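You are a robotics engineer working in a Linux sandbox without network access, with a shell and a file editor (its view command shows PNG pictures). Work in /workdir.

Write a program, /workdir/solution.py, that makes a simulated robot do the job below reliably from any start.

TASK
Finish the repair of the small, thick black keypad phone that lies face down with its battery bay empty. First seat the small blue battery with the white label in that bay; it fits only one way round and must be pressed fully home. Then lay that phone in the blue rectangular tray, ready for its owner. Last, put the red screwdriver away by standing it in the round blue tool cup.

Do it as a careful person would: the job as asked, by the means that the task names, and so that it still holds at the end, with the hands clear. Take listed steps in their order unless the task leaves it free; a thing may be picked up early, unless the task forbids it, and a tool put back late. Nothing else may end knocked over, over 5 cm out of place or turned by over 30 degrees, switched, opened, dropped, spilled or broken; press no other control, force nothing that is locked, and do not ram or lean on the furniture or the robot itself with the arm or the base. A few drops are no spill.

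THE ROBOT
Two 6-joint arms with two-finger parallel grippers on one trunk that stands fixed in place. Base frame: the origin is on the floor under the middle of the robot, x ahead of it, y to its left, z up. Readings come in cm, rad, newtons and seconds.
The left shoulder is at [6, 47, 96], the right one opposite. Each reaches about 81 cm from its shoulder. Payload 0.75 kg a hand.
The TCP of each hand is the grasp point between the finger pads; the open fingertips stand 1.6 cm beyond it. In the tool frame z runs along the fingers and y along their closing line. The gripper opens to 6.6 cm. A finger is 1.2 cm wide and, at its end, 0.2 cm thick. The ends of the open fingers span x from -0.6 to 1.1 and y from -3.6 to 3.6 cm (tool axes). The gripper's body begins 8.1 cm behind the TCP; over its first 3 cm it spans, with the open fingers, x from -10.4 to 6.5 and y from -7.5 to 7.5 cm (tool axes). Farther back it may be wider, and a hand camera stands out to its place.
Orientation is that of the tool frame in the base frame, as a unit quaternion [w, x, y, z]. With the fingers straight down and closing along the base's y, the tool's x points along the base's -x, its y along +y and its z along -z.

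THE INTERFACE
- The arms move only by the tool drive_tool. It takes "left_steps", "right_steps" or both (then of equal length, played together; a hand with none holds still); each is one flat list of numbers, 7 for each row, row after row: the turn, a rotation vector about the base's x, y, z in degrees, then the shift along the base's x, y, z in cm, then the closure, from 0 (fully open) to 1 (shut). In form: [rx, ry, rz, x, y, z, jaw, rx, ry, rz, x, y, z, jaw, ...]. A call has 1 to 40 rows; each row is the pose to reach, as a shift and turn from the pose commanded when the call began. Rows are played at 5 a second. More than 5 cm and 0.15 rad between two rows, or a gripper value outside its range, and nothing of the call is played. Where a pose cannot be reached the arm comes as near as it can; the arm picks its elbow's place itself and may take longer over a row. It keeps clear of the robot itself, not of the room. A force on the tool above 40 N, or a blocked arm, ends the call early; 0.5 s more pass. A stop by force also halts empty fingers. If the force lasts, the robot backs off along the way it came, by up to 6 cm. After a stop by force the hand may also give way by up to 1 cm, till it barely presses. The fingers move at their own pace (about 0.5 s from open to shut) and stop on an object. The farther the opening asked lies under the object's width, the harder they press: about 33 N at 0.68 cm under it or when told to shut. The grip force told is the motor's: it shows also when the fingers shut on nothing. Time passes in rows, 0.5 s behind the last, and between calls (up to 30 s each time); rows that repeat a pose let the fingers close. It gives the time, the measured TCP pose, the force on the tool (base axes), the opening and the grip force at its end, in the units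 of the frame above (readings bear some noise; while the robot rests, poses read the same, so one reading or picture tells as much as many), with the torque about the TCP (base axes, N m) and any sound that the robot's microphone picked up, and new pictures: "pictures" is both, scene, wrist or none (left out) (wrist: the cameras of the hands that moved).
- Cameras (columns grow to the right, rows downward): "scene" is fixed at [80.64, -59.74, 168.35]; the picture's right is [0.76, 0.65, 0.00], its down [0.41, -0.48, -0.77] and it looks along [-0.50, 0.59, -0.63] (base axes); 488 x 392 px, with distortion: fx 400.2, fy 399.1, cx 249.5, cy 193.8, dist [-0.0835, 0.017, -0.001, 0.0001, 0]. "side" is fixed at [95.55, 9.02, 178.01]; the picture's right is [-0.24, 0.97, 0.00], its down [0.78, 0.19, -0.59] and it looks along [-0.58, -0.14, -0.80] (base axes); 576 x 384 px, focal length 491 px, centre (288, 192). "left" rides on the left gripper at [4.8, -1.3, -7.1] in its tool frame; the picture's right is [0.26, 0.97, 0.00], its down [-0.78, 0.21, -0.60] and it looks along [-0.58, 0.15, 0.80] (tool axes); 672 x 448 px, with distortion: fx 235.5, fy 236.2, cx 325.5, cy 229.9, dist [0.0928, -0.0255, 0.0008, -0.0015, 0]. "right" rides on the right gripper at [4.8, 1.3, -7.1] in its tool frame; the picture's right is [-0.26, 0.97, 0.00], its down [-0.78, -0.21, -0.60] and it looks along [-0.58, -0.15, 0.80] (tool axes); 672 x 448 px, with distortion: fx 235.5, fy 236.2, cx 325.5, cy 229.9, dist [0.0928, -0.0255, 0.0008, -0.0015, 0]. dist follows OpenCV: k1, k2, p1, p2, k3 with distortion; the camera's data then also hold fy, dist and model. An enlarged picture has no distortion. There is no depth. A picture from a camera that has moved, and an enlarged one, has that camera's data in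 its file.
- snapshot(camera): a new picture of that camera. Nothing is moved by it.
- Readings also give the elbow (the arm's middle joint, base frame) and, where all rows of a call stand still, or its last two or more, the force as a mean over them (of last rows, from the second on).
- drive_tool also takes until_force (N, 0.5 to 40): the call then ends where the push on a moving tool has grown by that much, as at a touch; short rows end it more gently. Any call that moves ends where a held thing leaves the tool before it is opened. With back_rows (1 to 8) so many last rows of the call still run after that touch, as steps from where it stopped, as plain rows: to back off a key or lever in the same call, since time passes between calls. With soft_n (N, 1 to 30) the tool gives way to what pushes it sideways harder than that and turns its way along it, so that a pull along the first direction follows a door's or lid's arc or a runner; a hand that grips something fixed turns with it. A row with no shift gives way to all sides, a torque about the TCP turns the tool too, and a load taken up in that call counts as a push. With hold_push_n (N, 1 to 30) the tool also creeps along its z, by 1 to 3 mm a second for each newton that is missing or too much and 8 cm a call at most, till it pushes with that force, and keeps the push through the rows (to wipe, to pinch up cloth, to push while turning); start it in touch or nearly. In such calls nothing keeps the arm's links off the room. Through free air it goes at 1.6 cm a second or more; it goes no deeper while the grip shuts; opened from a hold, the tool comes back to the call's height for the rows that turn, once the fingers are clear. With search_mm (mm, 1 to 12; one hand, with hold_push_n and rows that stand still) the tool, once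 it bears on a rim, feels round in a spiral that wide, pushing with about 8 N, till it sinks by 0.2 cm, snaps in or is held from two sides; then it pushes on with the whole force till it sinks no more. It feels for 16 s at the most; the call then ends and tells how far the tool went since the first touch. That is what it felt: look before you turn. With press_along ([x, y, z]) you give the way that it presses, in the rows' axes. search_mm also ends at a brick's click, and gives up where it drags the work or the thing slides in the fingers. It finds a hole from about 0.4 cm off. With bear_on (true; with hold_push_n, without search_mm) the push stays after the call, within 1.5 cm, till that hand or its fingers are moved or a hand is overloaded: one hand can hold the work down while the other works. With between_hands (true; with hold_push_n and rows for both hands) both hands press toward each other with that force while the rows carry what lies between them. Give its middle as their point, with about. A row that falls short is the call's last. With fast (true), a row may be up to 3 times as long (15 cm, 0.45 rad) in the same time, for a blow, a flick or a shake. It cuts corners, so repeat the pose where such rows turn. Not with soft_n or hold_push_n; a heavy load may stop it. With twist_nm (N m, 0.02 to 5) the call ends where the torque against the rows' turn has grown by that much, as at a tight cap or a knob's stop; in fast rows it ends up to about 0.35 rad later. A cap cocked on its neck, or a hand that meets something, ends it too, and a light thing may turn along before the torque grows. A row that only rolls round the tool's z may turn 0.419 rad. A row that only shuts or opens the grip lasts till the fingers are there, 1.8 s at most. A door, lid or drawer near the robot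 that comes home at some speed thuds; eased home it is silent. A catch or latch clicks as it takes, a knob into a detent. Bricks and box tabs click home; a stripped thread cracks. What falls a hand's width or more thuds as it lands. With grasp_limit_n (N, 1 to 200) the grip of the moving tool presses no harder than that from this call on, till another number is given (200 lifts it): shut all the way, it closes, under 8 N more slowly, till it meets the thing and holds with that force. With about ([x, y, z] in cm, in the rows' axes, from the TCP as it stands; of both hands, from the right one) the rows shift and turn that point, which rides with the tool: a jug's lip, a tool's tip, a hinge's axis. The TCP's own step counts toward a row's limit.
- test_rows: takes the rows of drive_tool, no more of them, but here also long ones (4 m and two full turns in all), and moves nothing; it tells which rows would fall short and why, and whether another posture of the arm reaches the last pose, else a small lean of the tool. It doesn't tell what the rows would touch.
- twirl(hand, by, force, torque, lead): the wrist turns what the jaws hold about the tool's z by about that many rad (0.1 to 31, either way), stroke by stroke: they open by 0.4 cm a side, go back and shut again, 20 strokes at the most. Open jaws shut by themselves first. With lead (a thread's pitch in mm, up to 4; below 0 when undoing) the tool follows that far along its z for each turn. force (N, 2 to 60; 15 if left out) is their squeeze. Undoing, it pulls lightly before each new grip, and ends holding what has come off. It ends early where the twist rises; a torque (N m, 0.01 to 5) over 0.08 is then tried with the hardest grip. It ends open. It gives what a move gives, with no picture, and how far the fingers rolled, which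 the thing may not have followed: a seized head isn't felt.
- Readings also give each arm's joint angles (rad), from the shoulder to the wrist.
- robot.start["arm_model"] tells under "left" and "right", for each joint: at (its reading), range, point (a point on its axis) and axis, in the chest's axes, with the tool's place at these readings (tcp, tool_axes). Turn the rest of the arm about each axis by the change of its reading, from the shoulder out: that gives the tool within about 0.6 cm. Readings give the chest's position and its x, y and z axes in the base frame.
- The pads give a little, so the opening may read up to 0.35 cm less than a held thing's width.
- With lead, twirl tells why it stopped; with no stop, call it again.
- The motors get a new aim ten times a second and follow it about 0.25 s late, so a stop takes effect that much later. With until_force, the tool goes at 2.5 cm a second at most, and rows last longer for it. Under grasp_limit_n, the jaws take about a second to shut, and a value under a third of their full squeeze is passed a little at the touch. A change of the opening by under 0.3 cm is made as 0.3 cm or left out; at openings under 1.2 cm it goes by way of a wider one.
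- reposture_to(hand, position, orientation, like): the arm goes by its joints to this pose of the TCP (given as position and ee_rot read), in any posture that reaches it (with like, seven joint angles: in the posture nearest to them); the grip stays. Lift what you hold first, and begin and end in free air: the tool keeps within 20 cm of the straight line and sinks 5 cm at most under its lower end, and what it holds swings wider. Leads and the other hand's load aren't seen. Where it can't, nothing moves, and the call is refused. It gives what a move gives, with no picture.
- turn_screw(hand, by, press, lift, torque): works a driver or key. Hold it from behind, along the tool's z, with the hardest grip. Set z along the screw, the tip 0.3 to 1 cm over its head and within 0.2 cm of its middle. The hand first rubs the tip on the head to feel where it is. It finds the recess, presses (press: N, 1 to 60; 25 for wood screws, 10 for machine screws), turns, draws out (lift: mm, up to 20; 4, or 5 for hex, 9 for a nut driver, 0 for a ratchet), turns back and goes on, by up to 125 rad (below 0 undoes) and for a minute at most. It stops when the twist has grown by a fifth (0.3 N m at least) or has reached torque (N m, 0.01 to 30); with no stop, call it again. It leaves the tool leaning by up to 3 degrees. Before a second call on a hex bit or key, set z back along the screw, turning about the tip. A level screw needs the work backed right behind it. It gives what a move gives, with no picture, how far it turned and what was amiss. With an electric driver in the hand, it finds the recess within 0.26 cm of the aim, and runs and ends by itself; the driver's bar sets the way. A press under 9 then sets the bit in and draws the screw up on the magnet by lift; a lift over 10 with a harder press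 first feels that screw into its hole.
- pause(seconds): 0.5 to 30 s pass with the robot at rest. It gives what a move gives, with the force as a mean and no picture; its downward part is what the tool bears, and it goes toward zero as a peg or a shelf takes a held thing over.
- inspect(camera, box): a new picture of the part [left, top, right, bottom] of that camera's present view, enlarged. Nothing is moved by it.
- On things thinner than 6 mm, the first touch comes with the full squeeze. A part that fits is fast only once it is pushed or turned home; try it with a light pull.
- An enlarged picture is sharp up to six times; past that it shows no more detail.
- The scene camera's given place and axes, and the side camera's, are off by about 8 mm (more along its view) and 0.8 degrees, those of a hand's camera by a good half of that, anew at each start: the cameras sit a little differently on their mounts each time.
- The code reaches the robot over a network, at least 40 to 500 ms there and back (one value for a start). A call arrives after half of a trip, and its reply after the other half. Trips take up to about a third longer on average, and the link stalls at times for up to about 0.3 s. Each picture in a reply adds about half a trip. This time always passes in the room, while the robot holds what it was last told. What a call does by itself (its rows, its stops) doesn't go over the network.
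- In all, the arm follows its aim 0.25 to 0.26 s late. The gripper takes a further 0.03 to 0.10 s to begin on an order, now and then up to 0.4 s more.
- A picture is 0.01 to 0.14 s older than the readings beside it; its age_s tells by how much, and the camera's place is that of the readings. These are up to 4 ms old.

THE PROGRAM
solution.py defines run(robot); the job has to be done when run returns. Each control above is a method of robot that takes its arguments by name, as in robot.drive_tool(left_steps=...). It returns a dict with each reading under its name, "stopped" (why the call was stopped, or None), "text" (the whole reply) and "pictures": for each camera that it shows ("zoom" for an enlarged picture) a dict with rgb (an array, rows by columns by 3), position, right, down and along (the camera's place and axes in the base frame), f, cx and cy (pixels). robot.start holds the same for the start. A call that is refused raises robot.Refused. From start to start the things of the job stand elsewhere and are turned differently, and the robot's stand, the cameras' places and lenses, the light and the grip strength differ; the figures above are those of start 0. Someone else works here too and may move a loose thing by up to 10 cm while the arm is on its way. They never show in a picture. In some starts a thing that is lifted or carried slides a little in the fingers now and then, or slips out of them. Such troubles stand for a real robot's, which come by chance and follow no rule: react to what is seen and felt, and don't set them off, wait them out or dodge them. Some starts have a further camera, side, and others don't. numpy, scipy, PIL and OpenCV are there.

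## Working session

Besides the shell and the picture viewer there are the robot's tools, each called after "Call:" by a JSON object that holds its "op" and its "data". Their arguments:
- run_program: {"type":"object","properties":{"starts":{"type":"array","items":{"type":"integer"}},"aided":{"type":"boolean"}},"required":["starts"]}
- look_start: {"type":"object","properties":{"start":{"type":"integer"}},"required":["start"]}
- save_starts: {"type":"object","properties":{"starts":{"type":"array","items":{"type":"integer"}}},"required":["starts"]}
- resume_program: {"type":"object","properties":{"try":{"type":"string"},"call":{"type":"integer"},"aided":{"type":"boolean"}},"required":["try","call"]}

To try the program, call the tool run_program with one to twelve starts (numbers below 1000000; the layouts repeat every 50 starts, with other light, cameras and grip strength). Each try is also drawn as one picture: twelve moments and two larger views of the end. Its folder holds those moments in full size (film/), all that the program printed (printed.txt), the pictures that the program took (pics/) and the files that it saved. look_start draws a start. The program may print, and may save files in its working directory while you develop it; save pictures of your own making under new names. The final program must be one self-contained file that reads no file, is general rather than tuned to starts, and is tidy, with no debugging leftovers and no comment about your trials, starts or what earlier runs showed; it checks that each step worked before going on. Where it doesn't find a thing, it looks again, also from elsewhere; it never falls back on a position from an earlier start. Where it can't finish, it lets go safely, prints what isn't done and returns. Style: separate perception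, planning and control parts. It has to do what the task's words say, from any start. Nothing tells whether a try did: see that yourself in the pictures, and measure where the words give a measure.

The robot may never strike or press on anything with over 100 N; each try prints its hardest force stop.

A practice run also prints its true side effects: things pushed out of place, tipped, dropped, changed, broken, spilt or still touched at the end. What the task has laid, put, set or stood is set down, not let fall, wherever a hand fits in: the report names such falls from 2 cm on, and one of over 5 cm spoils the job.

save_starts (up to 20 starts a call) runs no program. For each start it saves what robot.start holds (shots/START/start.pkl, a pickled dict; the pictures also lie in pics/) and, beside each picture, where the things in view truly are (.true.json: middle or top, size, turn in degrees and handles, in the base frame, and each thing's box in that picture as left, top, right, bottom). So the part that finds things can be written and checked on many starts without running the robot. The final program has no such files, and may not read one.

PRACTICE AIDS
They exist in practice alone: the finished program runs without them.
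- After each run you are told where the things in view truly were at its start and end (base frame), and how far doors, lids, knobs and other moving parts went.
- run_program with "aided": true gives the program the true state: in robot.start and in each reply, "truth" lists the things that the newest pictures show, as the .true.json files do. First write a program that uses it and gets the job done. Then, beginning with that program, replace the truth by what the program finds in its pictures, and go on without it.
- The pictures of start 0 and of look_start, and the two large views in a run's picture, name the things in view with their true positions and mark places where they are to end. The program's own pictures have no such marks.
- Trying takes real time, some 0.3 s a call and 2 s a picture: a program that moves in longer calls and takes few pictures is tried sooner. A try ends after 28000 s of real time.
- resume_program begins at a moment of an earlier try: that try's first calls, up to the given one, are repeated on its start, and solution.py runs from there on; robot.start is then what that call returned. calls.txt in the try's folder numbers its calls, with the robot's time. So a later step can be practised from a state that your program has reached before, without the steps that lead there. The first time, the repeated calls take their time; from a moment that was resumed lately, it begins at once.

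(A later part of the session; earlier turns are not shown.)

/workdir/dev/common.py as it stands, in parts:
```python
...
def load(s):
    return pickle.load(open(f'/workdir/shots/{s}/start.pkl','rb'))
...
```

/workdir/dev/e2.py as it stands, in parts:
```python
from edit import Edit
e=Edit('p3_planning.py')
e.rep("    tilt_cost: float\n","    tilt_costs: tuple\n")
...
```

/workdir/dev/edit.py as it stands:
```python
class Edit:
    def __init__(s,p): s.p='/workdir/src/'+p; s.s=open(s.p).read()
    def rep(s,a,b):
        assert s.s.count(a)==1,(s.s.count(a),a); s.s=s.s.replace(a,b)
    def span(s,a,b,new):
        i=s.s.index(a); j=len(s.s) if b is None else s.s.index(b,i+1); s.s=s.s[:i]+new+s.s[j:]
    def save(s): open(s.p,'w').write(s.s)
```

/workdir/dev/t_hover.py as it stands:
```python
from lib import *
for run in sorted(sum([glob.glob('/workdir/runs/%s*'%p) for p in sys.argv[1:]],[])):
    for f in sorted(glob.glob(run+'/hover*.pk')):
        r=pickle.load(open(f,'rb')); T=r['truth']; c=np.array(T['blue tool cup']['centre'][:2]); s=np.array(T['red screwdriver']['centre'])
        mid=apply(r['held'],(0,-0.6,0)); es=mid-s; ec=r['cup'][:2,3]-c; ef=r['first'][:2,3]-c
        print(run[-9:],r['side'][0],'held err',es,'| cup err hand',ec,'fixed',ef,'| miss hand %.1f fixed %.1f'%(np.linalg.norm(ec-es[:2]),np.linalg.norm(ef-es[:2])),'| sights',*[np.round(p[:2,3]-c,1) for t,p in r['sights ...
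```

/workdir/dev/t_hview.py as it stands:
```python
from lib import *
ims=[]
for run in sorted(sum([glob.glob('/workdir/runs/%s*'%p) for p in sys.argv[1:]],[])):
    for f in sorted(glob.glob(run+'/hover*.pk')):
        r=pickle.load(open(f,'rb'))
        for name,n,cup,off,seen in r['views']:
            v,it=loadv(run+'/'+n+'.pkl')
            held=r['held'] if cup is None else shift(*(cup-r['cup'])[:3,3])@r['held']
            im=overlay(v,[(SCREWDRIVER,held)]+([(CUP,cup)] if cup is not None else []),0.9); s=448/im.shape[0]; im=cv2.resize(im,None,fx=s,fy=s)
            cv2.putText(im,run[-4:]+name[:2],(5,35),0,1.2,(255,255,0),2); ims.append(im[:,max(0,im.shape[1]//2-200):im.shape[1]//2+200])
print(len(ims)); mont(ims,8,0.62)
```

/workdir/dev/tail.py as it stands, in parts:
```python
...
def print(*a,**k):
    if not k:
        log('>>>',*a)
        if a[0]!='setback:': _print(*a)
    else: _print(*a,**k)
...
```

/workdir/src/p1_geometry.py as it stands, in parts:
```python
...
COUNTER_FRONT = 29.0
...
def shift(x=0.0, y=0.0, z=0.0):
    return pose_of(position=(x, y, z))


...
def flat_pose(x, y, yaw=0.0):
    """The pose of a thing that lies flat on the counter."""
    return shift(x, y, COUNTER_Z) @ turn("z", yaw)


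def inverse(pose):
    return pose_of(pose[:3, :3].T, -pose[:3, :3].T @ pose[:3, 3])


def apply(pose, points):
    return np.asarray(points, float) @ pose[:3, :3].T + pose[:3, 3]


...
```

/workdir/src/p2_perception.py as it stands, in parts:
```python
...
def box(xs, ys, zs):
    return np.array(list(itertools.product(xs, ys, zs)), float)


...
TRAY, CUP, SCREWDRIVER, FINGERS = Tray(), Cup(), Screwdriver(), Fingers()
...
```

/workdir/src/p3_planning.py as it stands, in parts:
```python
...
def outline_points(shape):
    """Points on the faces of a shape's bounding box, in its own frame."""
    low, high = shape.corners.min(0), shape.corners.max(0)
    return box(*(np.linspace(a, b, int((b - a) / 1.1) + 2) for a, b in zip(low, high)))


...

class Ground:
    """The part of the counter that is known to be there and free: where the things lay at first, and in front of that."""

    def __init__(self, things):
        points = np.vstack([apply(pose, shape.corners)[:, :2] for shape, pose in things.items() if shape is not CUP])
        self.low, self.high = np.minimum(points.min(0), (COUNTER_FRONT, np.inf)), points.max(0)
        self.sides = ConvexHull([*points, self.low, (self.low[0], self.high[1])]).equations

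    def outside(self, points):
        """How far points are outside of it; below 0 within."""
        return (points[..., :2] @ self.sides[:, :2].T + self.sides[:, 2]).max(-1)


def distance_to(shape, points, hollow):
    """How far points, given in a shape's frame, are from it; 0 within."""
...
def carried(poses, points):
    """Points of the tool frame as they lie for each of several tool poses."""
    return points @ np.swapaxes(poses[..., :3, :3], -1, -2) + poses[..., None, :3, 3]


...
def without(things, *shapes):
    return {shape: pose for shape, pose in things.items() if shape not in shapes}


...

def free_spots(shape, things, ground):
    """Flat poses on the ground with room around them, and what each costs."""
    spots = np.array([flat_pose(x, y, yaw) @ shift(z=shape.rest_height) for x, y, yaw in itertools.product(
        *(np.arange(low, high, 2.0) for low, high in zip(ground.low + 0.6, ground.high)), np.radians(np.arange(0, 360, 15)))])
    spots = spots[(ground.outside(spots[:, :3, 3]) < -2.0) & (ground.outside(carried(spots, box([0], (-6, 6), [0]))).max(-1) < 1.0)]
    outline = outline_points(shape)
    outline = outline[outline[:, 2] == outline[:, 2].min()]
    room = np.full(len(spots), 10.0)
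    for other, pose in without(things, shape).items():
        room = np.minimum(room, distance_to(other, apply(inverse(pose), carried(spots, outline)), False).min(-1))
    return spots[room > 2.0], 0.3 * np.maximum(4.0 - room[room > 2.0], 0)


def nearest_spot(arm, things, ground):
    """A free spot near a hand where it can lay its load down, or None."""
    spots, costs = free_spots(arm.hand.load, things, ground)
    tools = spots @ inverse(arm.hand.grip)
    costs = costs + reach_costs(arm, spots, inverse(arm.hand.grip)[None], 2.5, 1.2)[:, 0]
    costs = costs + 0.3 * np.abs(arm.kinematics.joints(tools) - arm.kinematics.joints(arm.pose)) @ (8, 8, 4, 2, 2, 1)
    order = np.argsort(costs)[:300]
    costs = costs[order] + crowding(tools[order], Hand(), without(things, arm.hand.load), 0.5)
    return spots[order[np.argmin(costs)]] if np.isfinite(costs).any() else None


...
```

```bash
cd /workdir/dev && cat > e.py <<'EOF'
from edit import Edit
e=Edit('p3_planning.py')
e.span('class Ground:','    def outside(', '''class Ground:
    """The part of the counter that is known to be there and free: where the things lay at first, and in front of that.

    A thing may stand out over the front edge, but its middle is well behind it.
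    """

    def __init__(self, things):
        self.front = min(COUNTER_FRONT, *(pose[0, 3] - 3.5 for pose in things.values()))
        points = np.vstack([apply(pose, shape.corners)[:, :2] for shape, pose in things.items() if shape is not CUP])
        points[:, 0] = np.maximum(points[:, 0], self.front)
        self.low, self.high = np.array([self.front, points[:, 1].min()]), points.max(0)
        self.sides = ConvexHull([*points, self.low, (self.front, self.high[1])]).equations

''')
e.span('def free_spots(','def nearest_spot(','''def free_spots(shape, things, ground):
    """Flat poses on the ground with room around them and wholly behind the counter's edge, and what each costs."""
    spots = np.array([flat_pose(x, y, yaw) @ shift(z=shape.rest_height) for x, y, yaw in itertools.product(
        *(np.arange(low, high, 2.0) for low, high in zip(ground.low + (1.5, 0.6), ground.high)), np.radians(np.arange(0, 360, 15)))])
    spots = spots[(ground.outside(spots[:, :3, 3]) < -2.0) & (ground.outside(carried(spots, box([0], (-6, 6), [0]))).max(-1) < 1.0)]
    outline = outline_points(shape)
    outlines = carried(spots, outline[outline[:, 2] == outline[:, 2].min()])
    room, to_edge = np.full(len(spots), 10.0), outlines[..., 0].min(-1) - ground.front
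    for other, pose in without(things, shape).items():
        room = np.minimum(room, distance_to(other, apply(inverse(pose), outlines), False).min(-1))
    free = (room > 2.0) & (to_edge > 0.3)
    return spots[free], 0.3 * (np.maximum(4.0 - room, 0) + np.maximum(4.0 - to_edge, 0))[free]


''')
e.save()
EOF
python e.py && (python t_plan.py 0 25 > a.txt & python t_plan.py 25 50 > b.txt; wait; cat a.txt b.txt | cut -c1-220 | sed 's/scr\[.*//')
```

```text
0: direct 2.7 detour 3.2 bat[r 0.4 y0.0 t6] pho[l 2.3 y-0.2 t-12] | direct 1.7 detour 2.2 
1: direct 7.7 detour 7.2 bat[r 0.5 y0.0 t0] pho[r 7.2 y-0.2 t30] | direct 4.7 detour 2.5 [r 0.5 y-3.8 t18 to (42,-12,45)] 
2: direct 8.3 detour 4.0 [r 0.3 y-0.2 t0 to (34,-4,0)] bat[r 0.3 y0.0 t0] pho[l 2.9 y-0.2 t-18] | direct 5.6 detour 3.0 [l 0.7 y-3.8 t18 to (38,4,0)] 
3: direct 2.9 detour 3.2 bat[r 0.5 y0.0 t6] pho[l 2.4 y-0.2 t-12] | direct 1.5 detour 2.1 
4: direct 8.3 detour 3.2 [r 0.5 y-0.2 t6 to (35,-1,0)] bat[r 0.4 y0.0 t6] pho[l 2.1 y-0.2 t-12] | direct 9.5 detour 5.0 [l 3.1 y-3.8 t23 to (45,11,150)] 
5: direct 4.2 detour 3.4 bat[r 0.3 y0.0 t0] pho[l 3.9 y-0.2 t-18] | direct 2.0 detour 2.4 
6: direct 9.2 detour 6.2 [l 1.9 y-0.2 t-24 to (36,-2,0)] bat[r 0.6 y0.0 t12] pho[l 2.6 y-0.2 t-12] | direct 4.5 detour 3.7 
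7: direct 4.3 detour 3.3 [r 0.4 y-0.2 t-12 to (36,-1,180)] bat[r 0.6 y0.0 t-12] pho[l 2.1 y-0.2 t-12] | direct 2.9 detour 4.3 
8: direct 2.7 detour 3.2 bat[r 0.4 y0.0 t0] pho[l 2.3 y-0.2 t-12] | direct 1.7 detour 2.2 
9: direct 8.6 detour 3.4 [r 0.7 y-0.2 t-18 to (36,1,0)] bat[r 0.6 y0.0 t12] pho[l 1.9 y-0.2 t-12] | direct 9.1 detour 5.0 [l 3.3 y-3.8 t12 to (44,7,-75)] 
10: direct 10.2 detour 4.6 [r 0.6 y-0.2 t0 to (32,-3,0)] bat[r 0.4 y0.0 t0] pho[l 2.3 y-0.2 t-12] | direct 1.9 detour 2.4 
11: direct 3.4 detour 5.0 bat[r 0.4 y0.0 t0] pho[l 3.0 y-0.2 t-18] | direct inf detour 2.5 [l 0.7 y-3.8 t18 to (38,7,-45)] 
12: direct 8.3 detour 4.6 [r 0.6 y-0.2 t0 to (32,-2,0)] bat[r 0.4 y0.0 t0] pho[l 2.2 y-0.2 t-12] | direct inf detour 3.8 [r 2.1 y-3.8 t36 to (40,2,180)] 
13: direct inf detour 4.6 [r 0.8 y-0.2 t-18 to (34,-3,180)] bat[r 0.8 y0.0 t0] pho[l 2.3 y-0.2 t-12] | direct 3.6 detour 3.3 
14: direct 8.7 detour 5.1 [r 0.5 y-0.2 t-6 to (34,-5,0)] bat[r 0.3 y0.0 t0] pho[l 3.2 y-0.2 t-18] | direct 1.8 detour 2.4 
15: direct 2.7 detour 3.5 bat[r 0.4 y0.0 t0] pho[l 2.4 y-0.2 t12] | direct 5.3 detour 2.8 [l 0.9 y-3.8 t30 to (41,9,135)] 
16: direct 8.4 detour 4.0 [r 0.3 y-0.2 t0 to (34,-5,0)] bat[r 0.3 y0.0 t0] pho[l 3.0 y-0.2 t-18] | direct 2.2 detour 2.8 
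17: direct inf detour 5.4 [l 1.8 y-0.2 t-30 to (34,-3,0)] bat[r 0.3 y0.0 t0] pho[l 2.6 y-0.2 t-12] | direct 4.2 detour 2.1 [l 0.4 y-3.8 t12 to (38,7,135)] 
18: direct 5.4 detour 3.7 [r 0.9 y-0.2 t-18 to (36,-1,0)] bat[r 0.4 y0.0 t6] pho[l 2.1 y-0.2 t-12] | direct 1.9 detour 2.2 
19: direct 5.4 detour 3.1 [r 0.4 y-0.2 t-12 to (36,-1,0)] bat[r 0.5 y0.0 t6] pho[l 2.1 y-0.2 t-12] | direct 2.2 detour 2.7 
20: direct 4.4 detour 4.1 bat[r 0.4 y0.0 t0] pho[l 4.0 y-0.2 t-18] | direct 1.9 detour 2.0 
21: direct 7.9 detour 5.1 [r 0.3 y-0.2 t0 to (34,-7,180)] bat[r 0.4 y0.0 t0] pho[l 3.7 y-0.2 t-24] | direct 4.6 detour 4.0 
22: direct 9.3 detour 4.1 [r 0.7 y-0.2 t-18 to (34,-2,180)] bat[r 0.6 y0.0 t-6] pho[l 2.1 y-0.2 t-12] | direct inf detour 3.9 [l 1.0 y-3.8 t30 to (40,2,0)] 
23: direct 3.1 detour 3.3 bat[r 1.0 y0.0 t18] pho[l 2.1 y-0.2 t-12] | direct 1.5 detour 2.0 
24: direct 6.8 detour 6.5 bat[r 1.0 y0.0 t-12] pho[l 5.8 y-3.0 t-24] | direct 2.9 detour 2.2 
25: direct 8.5 detour 5.0 [r 0.4 y-0.2 t0 to (34,-5,180)] bat[r 0.5 y0.0 t-6] pho[l 3.1 y-0.2 t-18] | direct 2.5 detour 4.0 
26: direct 8.3 detour 4.9 [r 0.4 y-0.2 t0 to (34,-7,0)] bat[r 0.3 y0.0 t0] pho[l 3.8 y-0.2 t-24] | direct 1.6 detour 1.9 
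27: direct inf detour 3.9 [l 1.1 y-0.2 t-12 to (36,-0,0)] bat[r 0.6 y0.0 t12] pho[l 2.0 y-0.2 t-12] | direct 2.9 detour 2.2 
28: direct 2.4 detour 4.6 bat[r 0.3 y0.0 t0] pho[l 2.1 y-0.2 t-12] | direct 2.0 detour 2.1 
29: direct inf detour 3.9 [l 0.7 y-0.2 t-18 to (34,-2,180)] bat[r 0.6 y0.0 t6] pho[l 2.1 y-0.2 t-12] | direct 2.0 detour 2.3 
30: direct 8.3 detour 3.7 [r 0.6 y-0.2 t-12 to (36,-1,0)] bat[r 0.5 y0.0 t6] pho[l 2.3 y-0.2 t-12] | direct 3.8 detour 4.3 
31: direct inf detour 3.7 [l 0.9 y-0.2 t-18 to (36,-1,0)] bat[r 0.5 y0.0 t6] pho[l 2.2 y-0.2 t-12] | direct 5.9 detour 5.4 
32: direct 8.6 detour 3.6 [r 0.8 y-0.2 t12 to (36,-1,0)] bat[r 0.5 y0.0 t6] pho[l 2.1 y-0.2 t-12] | direct 2.1 detour 2.5 
33: direct 8.3 detour 6.1 [r 0.3 y-0.2 t0 to (32,-8,0)] bat[r 0.3 y0.0 t0] pho[l 3.9 y-0.2 t-24] | direct 6.7 detour 3.5 [l 0.9 y-3.8 t30 to (36,-0,15)] 
34: direct 8.9 detour 4.0 [r 1.4 y-0.2 t-24 to (35,-0,0)] bat[r 0.5 y0.0 t6] pho[l 2.0 y-0.2 t-12] | direct 1.9 detour 2.3 
35: direct 8.3 detour 3.8 [r 0.5 y-0.2 t6 to (34,-2,0)] bat[r 0.4 y0.0 t0] pho[l 2.2 y-0.2 t-12] | direct 6.9 detour 3.2 [r 1.4 y-3.8 t-24 to (40,4,-75)] 
36: direct 12.0 detour 8.6 [r 2.4 y-0.2 t-24 to (32,-9,0)] bat[r 0.4 y0.0 t0] pho[l 4.2 y-0.2 t-24] | direct 4.4 detour 2.6 [l 0.5 y-3.8 t12 to (38,7,135)] 
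37: direct 5.1 detour 3.3 [r 0.5 y-0.2 t-12 to (36,-1,0)] bat[r 0.5 y0.0 t6] pho[l 2.2 y-0.2 t-12] | direct inf detour 5.0 [l 2.7 y-2.8 t36 to (44,13,-45)] 
38: direct 3.7 detour 3.8 bat[r 1.7 y0.0 t12] pho[l 2.0 y-0.2 t-12] | direct inf detour 2.3 [l 0.6 y-3.8 t24 to (40,10,-45)] 
39: direct 5.7 detour 4.6 [r 0.8 y-0.2 t-18 to (39,-1,0)] bat[r 0.7 y0.0 t12] pho[l 3.0 y-0.2 t-18] | direct 1.7 detour 2.1 
40: direct inf detour 5.1 [l 2.2 y-0.2 t-24 to (36,1,0)] bat[r 0.6 y0.0 t12] pho[l 1.9 y-0.2 t-12] | direct 6.3 detour 5.1 
41: direct 5.8 detour 5.3 bat[r 0.3 y0.0 t0] pho[l 5.4 y-1.5 t-24] | direct 3.9 detour 2.4 [l 0.4 y-3.8 t6 to (37,7,135)] 
42: direct 9.9 detour 4.6 [r 0.4 y-0.2 t0 to (35,-5,0)] bat[r 0.3 y0.0 t0] pho[l 3.3 y-0.2 t-18] | direct inf detour 3.3 [l 1.3 y-3.8 t30 to (35,-5,30)] 
43: direct 6.3 detour 4.9 [r 0.5 y-0.2 t0 to (32,-3,0)] bat[r 0.4 y0.0 t0] pho[l 2.4 y-0.2 t-12] | direct 2.0 detour 2.3 
44: direct 5.1 detour 3.4 [l 0.8 y-0.2 t-18 to (36,1,0)] bat[r 0.7 y0.0 t12] pho[l 1.9 y-0.2 t-12] | direct 2.8 detour 2.1 
45: direct 5.9 detour 3.2 [r 0.4 y-0.2 t0 to (32,-2,0)] bat[r 0.3 y0.0 t0] pho[l 2.1 y-0.2 t-12] | direct 3.3 detour 4.2 
46: direct 6.2 detour 4.1 [l 1.2 y-0.2 t-6 to (34,-0,0)] bat[r 0.4 y0.0 t6] pho[l 2.0 y-0.2 t-12] | direct 1.6 detour 2.0 
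47: direct inf detour 10.1 [r 5.1 y-0.2 t30 to (34,-6,180)] bat[r 0.8 y0.0 t-6] pho[l 3.4 y-0.2 t-18] | direct 3.9 detour 2.4 
48: direct 8.6 detour 3.4 [r 0.5 y-0.2 t-12 to (36,-1,0)] bat[r 0.5 y0.0 t6] pho[l 2.2 y-0.2 t-12] | direct 1.9 detour 2.6 
49: direct 9.0 detour 7.4 [r 0.5 y-0.2 t0 to (34,-11,180)] bat[r 0.4 y0.0 t0] pho[l 5.6 y-3.0 t-24] | direct 1.6 detour 2.3 
```

```bash
cd /workdir/dev && python t_hover.py 038 && python t_hview.py 038
```

```text
start1009 l held err [ 0.51  0.95 -0.12] | cup err hand [1.11 0.05] fixed [-0.29 -0.48] | miss hand 1.1 fixed 1.6 | sights [-0.  -1.2] [1.1 0. ] d 13
_start227 l held err [-0.26  0.09  0.64] | cup err hand [-0.25 -0.33] fixed [-0.72 -0.37] | miss hand 0.4 fixed 0.6 | sights [-0.2 -0.6] [-0.3 -0.3] d 17
_start249 r held err [-0.77  1.02 -0.11] | cup err hand [-2.31  1.78] fixed [ 0.03 -0.43] | miss hand 1.7 fixed 1.7 | sights [-2.5  1.3] [-2.3  1.8] d 23
_start300 l held err [0.36 0.41 0.38] | cup err hand [ 0.58 -0.12] fixed [-0.14 -0.63] | miss hand 0.6 fixed 1.2 | sights [ 0.5 -0.2] [ 0.6 -0.1] d 17
_start301 r held err [-1.08  1.14  0.61] | cup err hand [-0.56  1.92] fixed [-0.19  0.27] | miss hand 0.9 fixed 1.3 | sights [-0.5  1.8] [-0.6  1.9] d 17
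_start302 l held err [-0.3  -0.38  0.6 ] | cup err hand [-0.42 -0.17] fixed [-0.62 -0.44] | miss hand 0.2 fixed 0.3 | sights [-0.2 -0.2] [-0.4 -0.2] d 12
_start303 l held err [-0.06 -0.06  0.48] | cup err hand [-0.22 -0.24] fixed [-0.38 -0.01] | miss hand 0.2 fixed 0.3 | sights [-0.2 -0.3] [-0.2 -0.2] d 13
_start304 l held err [0.46 1.17 0.56] | cup err hand [0.35 1.57] fixed [-0.41  0.44] | miss hand 0.4 fixed 1.1 | sights [0.4 1.8] [0.3 1.6] d 13
_start305 l held err [0.5  0.5  0.49] | cup err hand [0.87 0.53] fixed [-0.51 -0.59] | miss hand 0.4 fixed 1.5 | sights [0.8 0.6] [0.9 0.5] d 15
_start306 l held err [ 0.18 -0.4  -0.03] | cup err hand [-0.06  1.74] fixed [0.07 0.78] | miss hand 2.2 fixed 1.2 | sights [-0.2  1.5] [-0.1  1.7] d 19
_start307 l held err [0.58 1.12 0.25] | cup err hand [0.49 1.84] fixed [-0.22 -0.09] | miss hand 0.7 fixed 1.4 | sights [0.3 1.8] [0.5 1.8] d 15
_start308 l held err [0.69 1.   0.75] | cup err hand [1.   1.28] fixed [0.42 1.51] | miss hand 0.4 fixed 0.6 | sights [1.  1.1] [1.  1.3] d 15
24
```

View /workdir/dev/m.png

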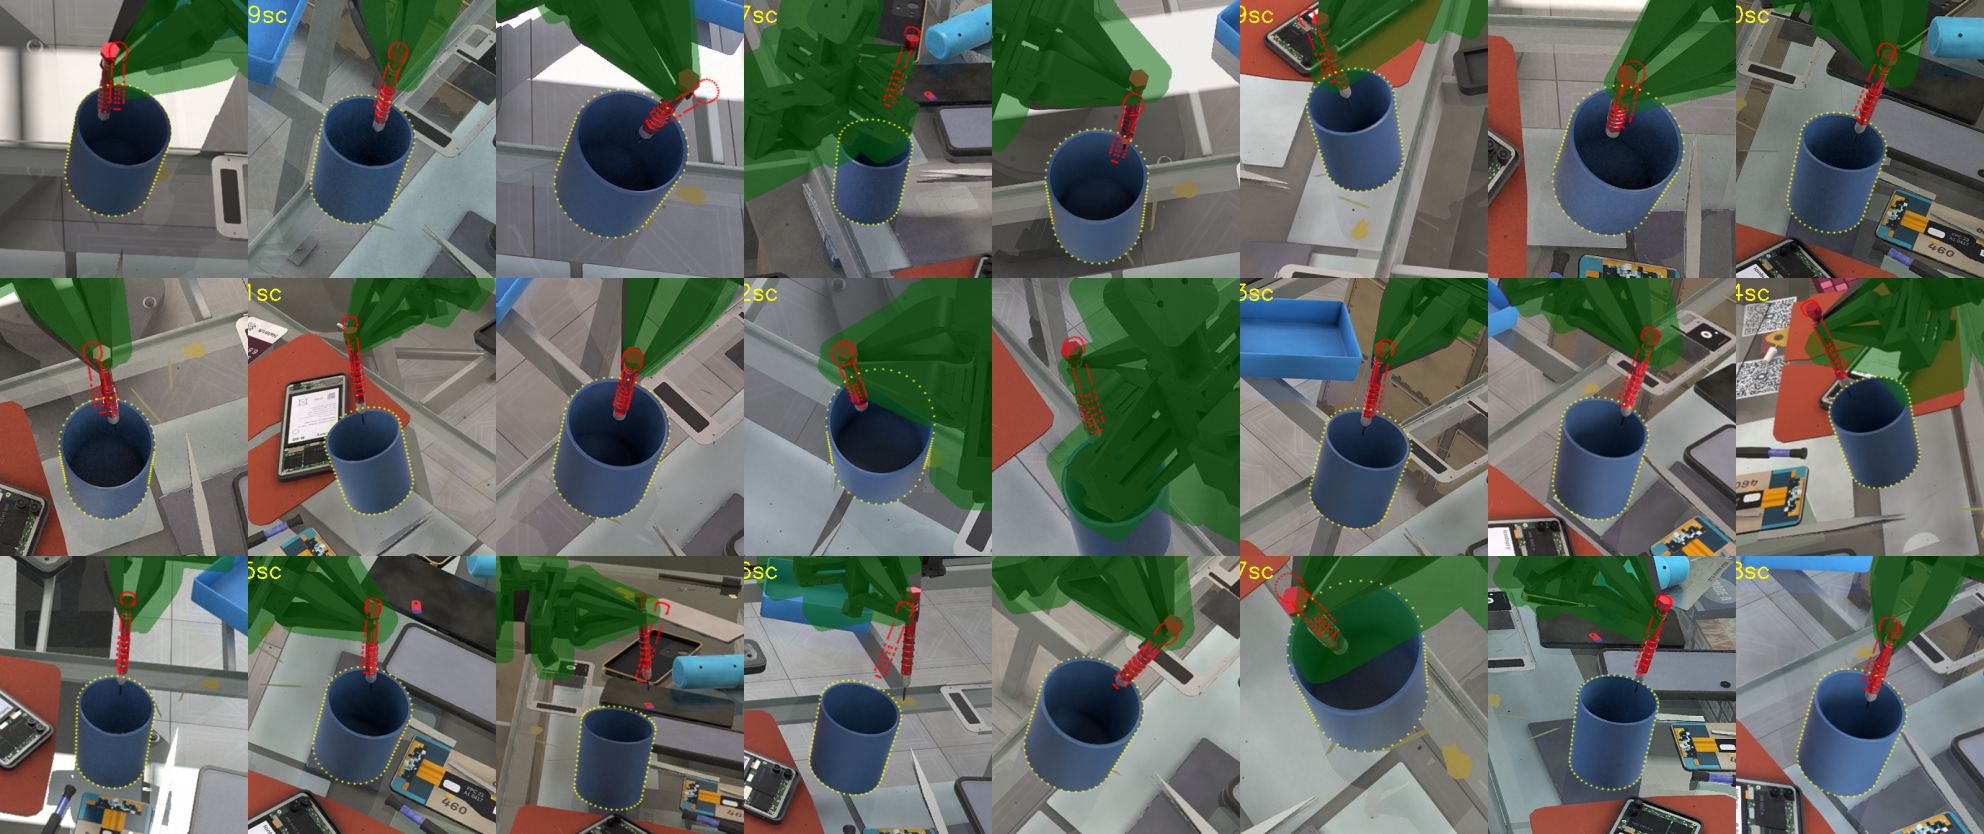

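```bash
cd /workdir && for r in runs/038_* runs/035_*; do echo $r; awk '/PLAN screwdriver/{f=1} f&&/held/{print "   ",$3,$4,$5,$6,$7,$8,$9,$10,$11,$12,$13,$14,$15,$16}' $r/log.txt; done 2>/dev/null | cut -c1-100 | head -150
```

```text
runs/038_start1009
    v013_held sup 0.82 seen 0.83 delta [ 0.07 0.02 -0.16 -1.12 -0.03 -0.91] 
    v014_held sup 0.73 seen 0.84 delta [ 0.04 -0.14 -0.36 -2.72 -0.03 -1.06] 
    v019_held sup 0.87 seen 0.86 delta [-0.13 0. 0.12 1.78 -0.01 0.22]  
    v023_held sup 0.81 seen 0.85 delta [ 0.11 -0.04 0.12 0.37 -0.02 0.32] 
    v025_held sup 0.74 seen 0.85 delta [-0. -0. 0. -0.06 -0.02 0.08]  
    v027_held sup 0.83 seen 0.85 delta [ 0.05 -0.05 -0.04 -0.05 -0.02 -0.24] 
runs/038_start227
    v013_held sup 0.69 seen 0.77 delta [ 0.05 -0.07 0.15 1.99 0.01 0.04] 
    v015_held sup 0.72 seen 0.77 delta [-0.02 0.06 0.21 6.17 -0.07 1.55]  
    v017_held sup 0.68 seen 0.77 delta [-0.03 0. -0. -0.51 0.02 -0.14]  
    v019_held sup 0.70 seen 0.77 delta [-0.01 -0.01 0.01 -0.81 0. -0.01]  
runs/038_start249
    v012_held sup 0.81 seen 0.85 delta [ 0.08 -0.04 0.17 1.59 0.03 -0.01] 
    v022_held sup 0.81 seen 0.85 delta [ 0.01 0. 0.01 0.39 0.02 -0.12] 
    v028_held sup 0.80 seen 0.85 delta [ 0.08 -0.04 0.07 0.5 0.04 0.04] 
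    v039_held sup 0.81 seen 0.85 delta [ 0.02 0.02 -0.03 0.06 0.01 -0.28] 
    v046_held sup 0.81 seen 0.85 delta [ 0.15 0.01 0.04 0.44 0.02 -0.21] 
    v058_held sup 0.81 seen 0.85 delta [ 0.01 -0.01 0.03 -0.07 0.02 -0.29] 
    v065_held sup 0.82 seen 0.85 delta [ 0.06 0.03 -0.03 -0.55 0.02 -0.26] 
    v070_held sup 0.84 seen 0.85 delta [ 0.08 0.13 0.12 0.42 0.02 -0.66] 
    v072_held sup 0.80 seen 0.85 delta [-0.13 0.01 -0.01 -0.15 0.02 0.41]  
    v074_held sup 0.84 seen 0.85 delta [ 0.09 -0.02 -0.07 -0.46 0.01 -0.01] 
runs/038_start300
    v012_held sup 0.78 seen 1.00 delta [-0.01 0. 0.02 0.18 -0.01 0.26]  
    v014_held sup 0.66 seen 1.00 delta [ 0.07 -0.05 -0.07 -0.11 -0.01 -0.13] 
    v016_held sup 0.73 seen 1.00 delta [ 0.02 -0.02 0.01 -0.03 0.02 0.01] 
    v018_held sup 0.76 seen 1.00 delta [-0.01 -0.08 0. 0.1 -0.04 0.46]  
runs/038_start301
    v019_held sup 0.77 seen 0.88 delta [-0.07 -0.05 -0.01 0.44 0.01 -0.2 ] 
    v020_held sup 0.76 seen 0.88 delta [-0.07 -0.13 0.1 0.28 -0. 0.12]  
    v025_held sup 0.90 seen 0.85 delta [-0.12 -0.09 0.13 1.74 -0.03 0.25]  
    v027_held sup 0.90 seen 0.85 delta [ 0.11 0.09 0.21 1.1 -0. 0.15] 
    v029_held sup 0.90 seen 0.85 delta [ 0.05 -0. 0.01 -0.17 0. 0.06] 
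    v031_held sup 0.92 seen 0.84 delta [-0.01 0.01 0.05 0.52 -0.01 0.01]  
runs/038_start302
    STOPPED stopped in row 6 (left hand): the held thing left the tool; the
    v016_held sup 0.74 seen 0.86 delta [ 0.1 -0.06 -0.27 -1.41 -0.02 0.31] 
    v017_held sup 0.77 seen 0.86 delta [ 0.08 -0.06 -0.04 -0.41 0.03 -0.18] 
    v023_held sup 0.78 seen 0.89 delta [ 0.17 -0.05 0.13 1.47 0.02 -0.07] 
    v025_held sup 0.76 seen 0.89 delta [-0.12 0.16 -0.03 0.15 -0.05 0.42]  
    v027_held sup 0.72 seen 0.89 delta [ 0.01 -0. 0.04 0.49 -0.02 -0.4 ]
    v029_held sup 0.73 seen 0.89 delta [-0.04 -0.02 -0.06 -0.37 -0.02 0.21]  
runs/038_start303
    v013_held sup 0.85 seen 0.87 delta [ 0.08 -0.09 0.17 2.11 -0.01 0.03] 
    v015_held sup 0.85 seen 0.87 delta [-0.1 0.21 -0.04 -0.48 -0.01 -0.04]  
    v017_held sup 0.84 seen 0.87 delta [-0.03 0.02 0.01 0.1 -0.02 0.03]  
    v019_held sup 0.80 seen 0.87 delta [ 0.01 -0.03 -0.06 -0.54 -0.01 -0.35] 
runs/038_start304
    v012_held sup 0.81 seen 1.00 delta [-0.05 0.01 -0.07 -0.22 -0.01 0.35]  
    v013_held sup 0.82 seen 1.00 delta [ 0.02 -0.06 -0. 0.05 -0.01 0.03] 
    v018_held sup 0.84 seen 0.89 delta [ 0.06 -0. 0.13 2.06 -0.03 0.68] 
    v020_held sup 0.81 seen 0.89 delta [-0.03 -0. 0.13 -0.37 -0.02 -0.38]  
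    v022_held sup 0.83 seen 0.89 delta [-0.05 -0.03 -0.01 0.01 -0.01 0.13]  
    v024_held sup 0.73 seen 0.89 delta [ 0.04 0.04 -0.1 -0.62 -0.01 -0.07] 
runs/038_start305
    v012_held sup 0.85 seen 0.89 delta [ 0. -0. 0.15 1.78 -0. 0.05] 
    STOPPED stopped in row 29 (left hand): the held thing left the tool; the
    v019_held sup 0.85 seen 0.94 delta [ 0.16 -0.04 0.17 2.63 -0.02 0.38] 
    v021_held sup 0.81 seen 1.00 delta [-0.1 0.02 -0.14 -2.34 0.04 0.23]  
    v023_held sup 0.80 seen 1.00 delta [-0.02 -0. 0.01 -0.27 0.03 0.03]  
    v025_held sup 0.88 seen 0.91 delta [-0.02 -0.02 0.15 2.38 0.03 0.01]  
runs/038_start306
    v017_held sup 0.70 seen 0.88 delta [-0.02 -0.03 0.27 2.86 -0.01 0.5 ] 
    v019_held sup 0.65 seen 0.88 delta [ 0.08 0.03 -0.19 1.56 -0.02 0.41] 
    v021_held sup 0.59 seen 0.88 delta [-0.08 0.11 -0.11 -2.28 0.02 0.81]  
    v023_held sup 0.70 seen 0.87 delta [ 0.02 0.04 0.23 8.38 -0.02 0.14] 
    v025_held sup 0.75 seen 0.79 delta [-0.05 0.86 0.35 8.07 -0.08 0.93]  
    v027_held sup 0.75 seen 0.81 delta [ 0.04 -0.02 -0.15 -0.9 0. -0.09] 
runs/038_start307
    v013_held sup 0.79 seen 0.85 delta [-0.06 0.01 0.13 1.79 -0.02 -0.19]  
    v015_held sup 0.71 seen 0.85 delta [ 0.08 0.17 0.03 0.31 -0.02 0.63] 
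    v017_held sup 0.88 seen 0.85 delta [ 0.03 -0.04 0. 0.25 0.04 -0.58] 
    v019_held sup 0.87 seen 0.85 delta [-0.01 0. 0.03 0.58 0.05 0.08]  
runs/038_start308
    v012_held sup 0.88 seen 0.86 delta [ 0.16 0.08 0.02 0.17 -0.02 0.54] 
    v014_held sup 0.75 seen 0.86 delta [-0.03 0.06 0.02 0.8 -0.02 0.34]  
    v016_held sup 0.72 seen 0.86 delta [ 0.01 -0.15 -0.09 -0.99 -0.02 -0.21] 
    v018_held sup 0.69 seen 0.87 delta [ 0.02 -0. -0.1 -0.78 -0.02 -0.36] 
runs/035_start182
    v049_held sup 0.83 seen 0.90 delta [ 0.1 -0.01 0.16 1.79 -0.03 1.04] 
    v051_held sup 0.80 seen 0.90 delta [-0.01 0.11 -0.04 0.59 -0. -0.01]  
    v053_held sup 0.77 seen 0.90 delta [ 0.02 0.01 0.03 -0.09 -0.02 -0.05] 
    v055_held sup 0.75 seen 0.90 delta [-0.03 -0.03 -0.03 -0.04 -0.02 0.01]  
runs/035_start211
    v039_held sup 0.85 seen 0.74 delta [ 0.02 0.02 0.02 0.64 -0.01 0.24] 
    v041_held sup 0.74 seen 0.74 delta [ 0.01 -0.01 0.2 0.63 -0.03 0.03] 
    v043_held sup 0.81 seen 0.74 delta [-0.03 0.02 -0.09 -0.08 -0.03 0.04]  
    v045_held sup 0.74 seen 0.74 delta [ 0.04 0.01 0.12 0.51 -0.03 -0.08] 
runs/035_start227
    v054_held sup 0.71 seen 0.98 delta [-0.02 -0.1 -0.2 -1.24 0.04 -1.39]  
    v055_held sup 0.71 seen 0.97 delta [-0.17 0.04 -0.01 -0.04 0.02 0.39]  
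    v060_held sup 0.68 seen 0.87 delta [-0.12 -0.03 0.14 1.69 0.02 0.01]  
    v062_held sup 0.64 seen 0.87 delta [ 0.05 -0.02 0.18 -1.5 0.01 -0.02] 
    v064_held sup 0.60 seen 0.87 delta [0.03 0.05 0.03 0.2 0. 0.09]  
    v066_held sup 0.60 seen 0.87 delta [ 0.02 -0.06 -0.16 2.37 -0. 0.32] 
runs/035_start232
    v060_held sup 0.80 seen 0.90 delta [ 0.09 -0. 0.17 1.84 -0.01 0.44] 
    v062_held sup 0.77 seen 0.90 delta [-0.01 0.05 -0.04 -0.2 -0.06 0.15]  
    v064_held sup 0.81 seen 0.90 delta [ 0.01 0.03 0.03 0.17 -0.05 -0.02] 
    v067_held sup 0.73 seen 0.90 delta [ 0.02 -0.09 -0.16 -1.65 -0.04 -0.37] 
runs/035_start233
    v046_held sup 0.61 seen 1.00 delta [-0.04 0.03 0.03 -0.23 -0.08 -0.52]  
    v047_held sup 0.61 seen 1.00 delta [ 0. 0.11 0.03 0.07 -0.04 0.39] 
    v054_held sup 0.90 seen 0.85 delta [ 0.02 -0.02 0.05 0.43 -0.03 0.13] 
    v056_held sup 0.87 seen 0.85 delta [ 0.03 0.13 0.17 -0.14 -0.03 0.43] 
    v058_held sup 0.87 seen 0.85 delta [-0. 0. 0.01 -0.07 -0.02 -0.04]  
    v060_held sup 0.82 seen 0.85 delta [-0.02 -0.12 -0.01 0.3 -0.02 0.21]  
runs/035_start248
    v047_held sup 0.91 seen 0.89 delta [ 0.07 -0.04 0.12 1.96 -0.02 0.67] 
    v049_held sup 0.85 seen 0.89 delta [-0.14 -0.05 0.09 0.97 0.01 0.28]  
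    v051_held sup 0.85 seen 0.89 delta [ 0.06 0.02 0. -0.55 -0.01 -0.19] 
    v053_held sup 0.90 seen 0.89 delta [-0.02 0.02 -0.03 -0.16 0.01 -0.15]  
runs/035_start249
    v056_held sup 0.82 seen 0.85 delta [ 0.14 -0.07 -0.01 -0.89 0.04 0.57] 
    v058_held sup 0.85 seen 0.85 delta [-0.08 0.16 0.06 1.49 0.02 -0.75]  
    v060_held sup 0.86 seen 0.85 delta [ 0.05 -0.05 -0.07 0.05 -0.01 0.26] 
    v062_held sup 0.85 seen 0.85 delta [ 0.06 -0.03 0.05 -0.15 0.02 -0.41] 
runs/035_start261
    v045_held sup 0.83 seen 1.00 delta [ 0.03 0.08 0.06 -0.17 -0.06 0.82] 
    v046_held sup 0.84 seen 1.00 delta [-0.15 0.03 -0.07 -0.02 -0.09 -0.32]  
    v051_held sup 0.88 seen 1.00 delta [-0.11 -0.04 0. 0.3 -0.01 -0.11]  
    v056_held sup 0.76 seen 1.00 delta [ 0.08 -0.01 0.05 -0.21 0.04 -1.07] 
    v058_held sup 0.77 seen 1.00 delta [ 0.05 0.05 0.02 -0.07 0.03 -0.15] 
    v061_held sup 0.81 seen 1.00 delta [-0.03 -0.03 -0.02 -0.28 0.03 0.41]  
runs/035_start277
    v052_held sup 0.88 seen 0.80 delta [-0.01 0.04 0.21 1.39 -0.02 0.24]  
    v054_held sup 0.88 seen 0.80 delta [ 0.01 0.05 0.05 0.49 -0.01 -0.14] 
    v056_held sup 0.88 seen 0.80 delta [-0.01 0. 0.01 0.04 -0. 0.02]  
    v058_held sup 0.86 seen 0.80 delta [-0.01 -0.01 0.01 -0.16 0.02 -0.07]  
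runs/035_start283
    v049_held sup 0.79 seen 1.00 delta [ 0.01 0.02 -0.05 -0.44 -0.02 -0.46] 
    v050_held sup 0.81 seen 1.00 delta [-0.01 -0.09 -0. -0.03 -0.11 0.42]  
    v055_held sup 0.86 seen 0.85 delta [-0.02 0.03 -0.02 -0.53 -0.02 0.14]  
    v057_held sup 0.90 seen 0.85 delta [ 0.05 -0.07 -0.08 -0.1 -0.01 -0.08] 
    v059_held sup 0.86 seen 0.85 delta [-0.01 -0.05 -0. 0.04 -0.01 0.05]  
    v061_held sup 0.89 seen 0.85 delta [-0.03 -0.03 -0.03 -0.02 0. -0.32]  
runs/035_start298
    v049_held sup 0.78 seen 1.00 delta [ 0.06 0.03 0.02 -0.01 -0.02 0.66] 
    v051_held sup 0.85 seen 1.00 delta [ 0.05 0.11 0.13 0.38 0.01 -0.52] 
    v053_held sup 0.83 seen 1.00 delta [ 0.03 -0.02 0.02 -0.04 -0. -0.07] 
    v055_held sup 0.85 seen 1.00 delta [ 0.01 -0.07 -0.03 -0.21 0. -0.11] 
runs/035_start299
    STOPPED stopped in row 6 (right hand): the held thing left the tool; the
    v081_held sup 0.76 seen 0.77 delta [-0.11 0.08 0.23 1.45 0.01 -0.05]  
    v084_held sup 0.82 seen 0.77 delta [ 0.18 0.11 -0.14 0.55 0.03 -0.8 ]
    v086_held sup 0.83 seen 0.77 delta [ 0.02 -0.02 0.06 0.26 0.02 -0.02] 
    v088_held sup 0.78 seen 0.79 delta [-0.06 0.02 -0.19 -1.86 0.04 0.55]  
```

```bash
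cd /workdir && cat runs/038_start306/log.txt | sed -n '/PLAN screwdriver/,$p' | cut -c1-170 | head -70; python - <<'EOF'
import pickle,glob
r=pickle.load(open(glob.glob('/workdir/runs/038_start306/hover*.pk')[0],'rb')); print(r['truth']['red screwdriver'], r['truth']['blue tool cup'])
EOF
```

```text
 16   29.0 PLAN screwdriver left cost 4.5 y -3.8 tilt 0 roll 0 cam +1 goal tilt 82
 17   32.7   viewpoint ['screwdr'] [0.   0.   5.71]
 18   37.3   travel left [41.38 10.12 97.36] err [-0.01 -0.16  0.52] 2.3 q [-0.85  0.83  0.73  0.1   1.65 -1.16]
 19   37.3 v009_Screwd doubt 2.2643409915794286 sup 0.95 seen 1.00 delta [-0.33 -0.07  0.84  0.68  0.   -2.14] TRUE err (0.4 0.4 1.4) foot 89.9
 19   37.3   lean left [-4.09 -0.02  7.36] dz -0.01
 20   37.3 v010_Phone_FAIL doubt 2.7882148895378815
 21   37.3 v011_Tray doubt 3.0874541337157018 sup 0.87 seen 0.62 delta [ 0.1   0.28 -0.12  0.59  0.35  2.89] TRUE err (0.0 0.4 3.3) foot 90.0
 23   37.3 v012_Cup doubt 2.0 sup 0.97 seen 1.00 delta [ 0.03  0.21 -0.13  0.34  0.02  2.73] TRUE err (0.0 1.1 92.7) foot 90.0
 23   37.3   watch []
 25   37.3 v013_Tray doubt 2.0 sup 0.84 seen 0.70 delta [ 0.12 -0.14 -0.12  0.08 -0.14  0.02] TRUE err (-0.3 1.6 -0.2) foot 90.0
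 25   37.3   watch []
 25   37.3 PLAN screwdriver left cost 4.1 y -3.8 tilt -6 roll 0 cam +1 goal tilt 76
 26   43.8   viewpoint ['screwdr'] [ 0.   -1.34  1.5 ]
 27   46.0   travel left [41.86  8.47 93.15] err [ 0.    0.08 -0.19] 0.3 q [-0.8   0.93  0.68 -0.04  1.62 -1.09]
 28   46.0 v014_Screwd doubt 0.8 sup 0.91 seen 1.00 delta [ 0.09  0.09 -0.05  0.06  0.01 -0.42] TRUE err (0.4 0.3 3.1) foot 89.9
 28   46.0   lean left [-4.06 -0.09  7.77] dz 0.05
 29   46.0 v015_Phone_FAIL doubt 0.9012355498417954
 30   46.0 v016_Tray_FAIL doubt 1.1224485110143512
 32   51.2     slide [ 0.09 -0.14 -0.62] 0.4
 33   52.7     slide [-0.1   0.06  0.22] 0.1
 34   54.4     slide [0.04 0.03 0.24] 0.3
 35   55.9     slide [0.05 0.02 0.21] 0.3
 35   55.9   settle [0.05 0.02 0.21] 0.3 h 1.75
 36   57.8     slide [-0.02  0.07  0.14] 0.1
 37   59.4     slide [0.06 0.02 0.04] 0.2
 37   59.4   settle [0.06 0.02 0.04] 0.2 h 0.09
 38   60.7   GRIP 0.7
 39   62.5     slide [ 0.09 -0.1  -0.27] 0.3
 40   62.5 v017_held sup 0.70 seen 0.88 delta [-0.02 -0.03  0.27  2.86 -0.01  0.5 ]
 40   62.5 PLAN screwdriver left cost 2.3 y -3.8 tilt -3 roll 0 cam +1 goal tilt 79
 40   62.5   viewpoint ['cup'] [-12.25  -9.19   2.  ]
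 42   74.8   travel left [ 54.95   4.01 103.17] err [ 0.04 -0.18 -0.4 ] 1.8 q [-0.9   0.75  1.12  1.36  0.63 -1.5 ]
 43   74.8 v018_Cup doubt 3.795846545530411 sup 0.93 seen 1.00 delta [ 0.19  1.25  1.1   2.64 -2.52  5.73] TRUE err (0.4 2.0 89.9) foot 90.0
 43   74.8   lean left [-6.38  2.72  7.81] dz -0.08
 44   74.8 v019_held sup 0.65 seen 0.88 delta [ 0.08  0.03 -0.19  1.56 -0.02  0.41]
 44   74.8 PLAN screwdriver left cost 2.2 y -3.9 tilt -2 roll 0 cam +1 goal tilt 80
 44   74.8   viewpoint ['cup'] [-14.81  -8.89   2.  ]
 45   80.2   travel left [ 51.84   4.91 103.2 ] err [ 0.01 -0.13 -0.6 ] 0.6 q [-0.95  0.68  1.27  1.54  0.71 -1.66]
 46   80.2 v020_Cup doubt 4.137815864779371 sup 0.94 seen 1.00 delta [ 0.22  0.23  0.31 -0.19 -0.61 -9.14] TRUE err (0.1 1.7 75.1) foot 90.0
 46   80.2   lean left [-6.05  3.27  7.85] dz -0.29
 47   80.2 v021_held sup 0.59 seen 0.88 delta [-0.08  0.11 -0.11 -2.28  0.02  0.81]
 47   80.2 PLAN screwdriver left cost 2.0 y -4.0 tilt -4 roll 0 cam +1 goal tilt 78
 48   89.5   travel left [ 66.87  14.08 110.56] err [ 0.07  0.05 -0.18] 0.6 q [-0.6   0.75  0.96  1.47  0.39 -1.39]
 50   89.5 v022_Cup doubt 2.0 sup 0.94 seen 1.00 delta [-0.02  0.14 -0.09 -0.02 -0.05  3.  ] TRUE err (0.0 1.2 88.0) foot 90.0
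 50   89.5   watch []
 51   89.5 v023_held sup 0.70 seen 0.87 delta [ 0.02  0.04  0.23  8.38 -0.02  0.14]
 51   89.5 PLAN screwdriver left cost 3.0 y -4.0 tilt 5 roll 0 cam +1 goal tilt 87
 52   94.9   travel left [ 66.45  14.18 110.44] err [ 0.08 -0.1   0.22] 0.5 q [-0.67  0.82  0.94  1.84  0.67 -1.76]
 54   94.9 v024_Cup doubt 2.0 sup 1.00 seen 1.00 delta [-0.01  0.03 -0.02  0.21  0.03 -7.72] TRUE err (0.0 1.1 78.5) foot 90.0
 54   94.9   watch []
 55   94.9 v025_held sup 0.75 seen 0.79 delta [-0.05  0.86  0.35  8.07 -0.08  0.93]
 55   94.9 PLAN screwdriver left cost 3.0 y -4.9 tilt 13 roll 0 cam +1 goal tilt 95
 56   99.4   travel left [ 66.18  14.12 111.09] err [ 0.01 -0.06  0.27] 0.4 q [-0.67  0.83  1.    2.11  0.74 -2.  ]
 58   99.4 v026_Cup doubt 2.0 sup 1.00 seen 1.00 delta [-0.02  0.01  0.    0.24  0.05  1.65] TRUE err (0.0 1.0 92.6) foot 90.0
 58   99.4   watch []
 59   99.4 v027_held sup 0.75 seen 0.81 delta [ 0.04 -0.02 -0.15 -0.9   0.   -0.09]
 59   99.4   settle [ 0.08 -0.02  0.24] 1.2 h 11.00
 61   99.4 v028_Cup doubt 2.0 sup 1.00 seen 1.00 delta [-0.01  0.03 -0.01  0.24 -0.09 -3.17] TRUE err (0.0 1.0 83.7) foot 90.0
 64   99.4 v030_Cup doubt 2.0 sup 0.81 seen 0.90 delta [ 0.03 -0.02  0.01 -0.05 -0.15  0.05] TRUE err (-1.0 1.9 87.5) foot 90.0
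 66  106.8     slide [-0.19  0.4   2.13] 1.9
 67  109.1     slide [ 0.01  0.03 -1.6 ] 1.6
 68  110.9     slide [-0.03 -0.24 -1.03] 0.8
 68  110.9   settle [-0.03 -0.24 -1.03] 0.8 h 0.49
 69  112.2 LET GO
 70  113.9     slide [ 0.09 -0.08 -0.14] 0.4
 71  120.6     slide [ 0.05 -0.01  0.65] 0.8
 73  130.4   travel left [ 25.    40.89 113.  ] err [0.16 0.02 1.3 ] 1.1 q [-0.44 -0.29  1.55  0.14  1.87 -0.27]
 75  130.4 >>> setback: the screwdriver is not in the cup
 83  132.3 v032_Screwd_FAIL doubt 2.0
 84  132.3 v033_Screwd_FAIL doubt 2.0
{'name': 'red screwdriver', 'centre': [67.7, 14.8, 106.8], 'size': [1.0, 10.3, 0.9], 'yaw': 88.0, 'tilt': 102, 'foot_top_z': [101.6, 111.9]} {'name': 'blue tool cup', 'centre': [66.1, 12.5, 94.3], 'size': [7.6, 7.4, 8.5], 'yaw': -90.0, 'tilt': 0, 'foot_top_z': [90.0, 98.5]}
```

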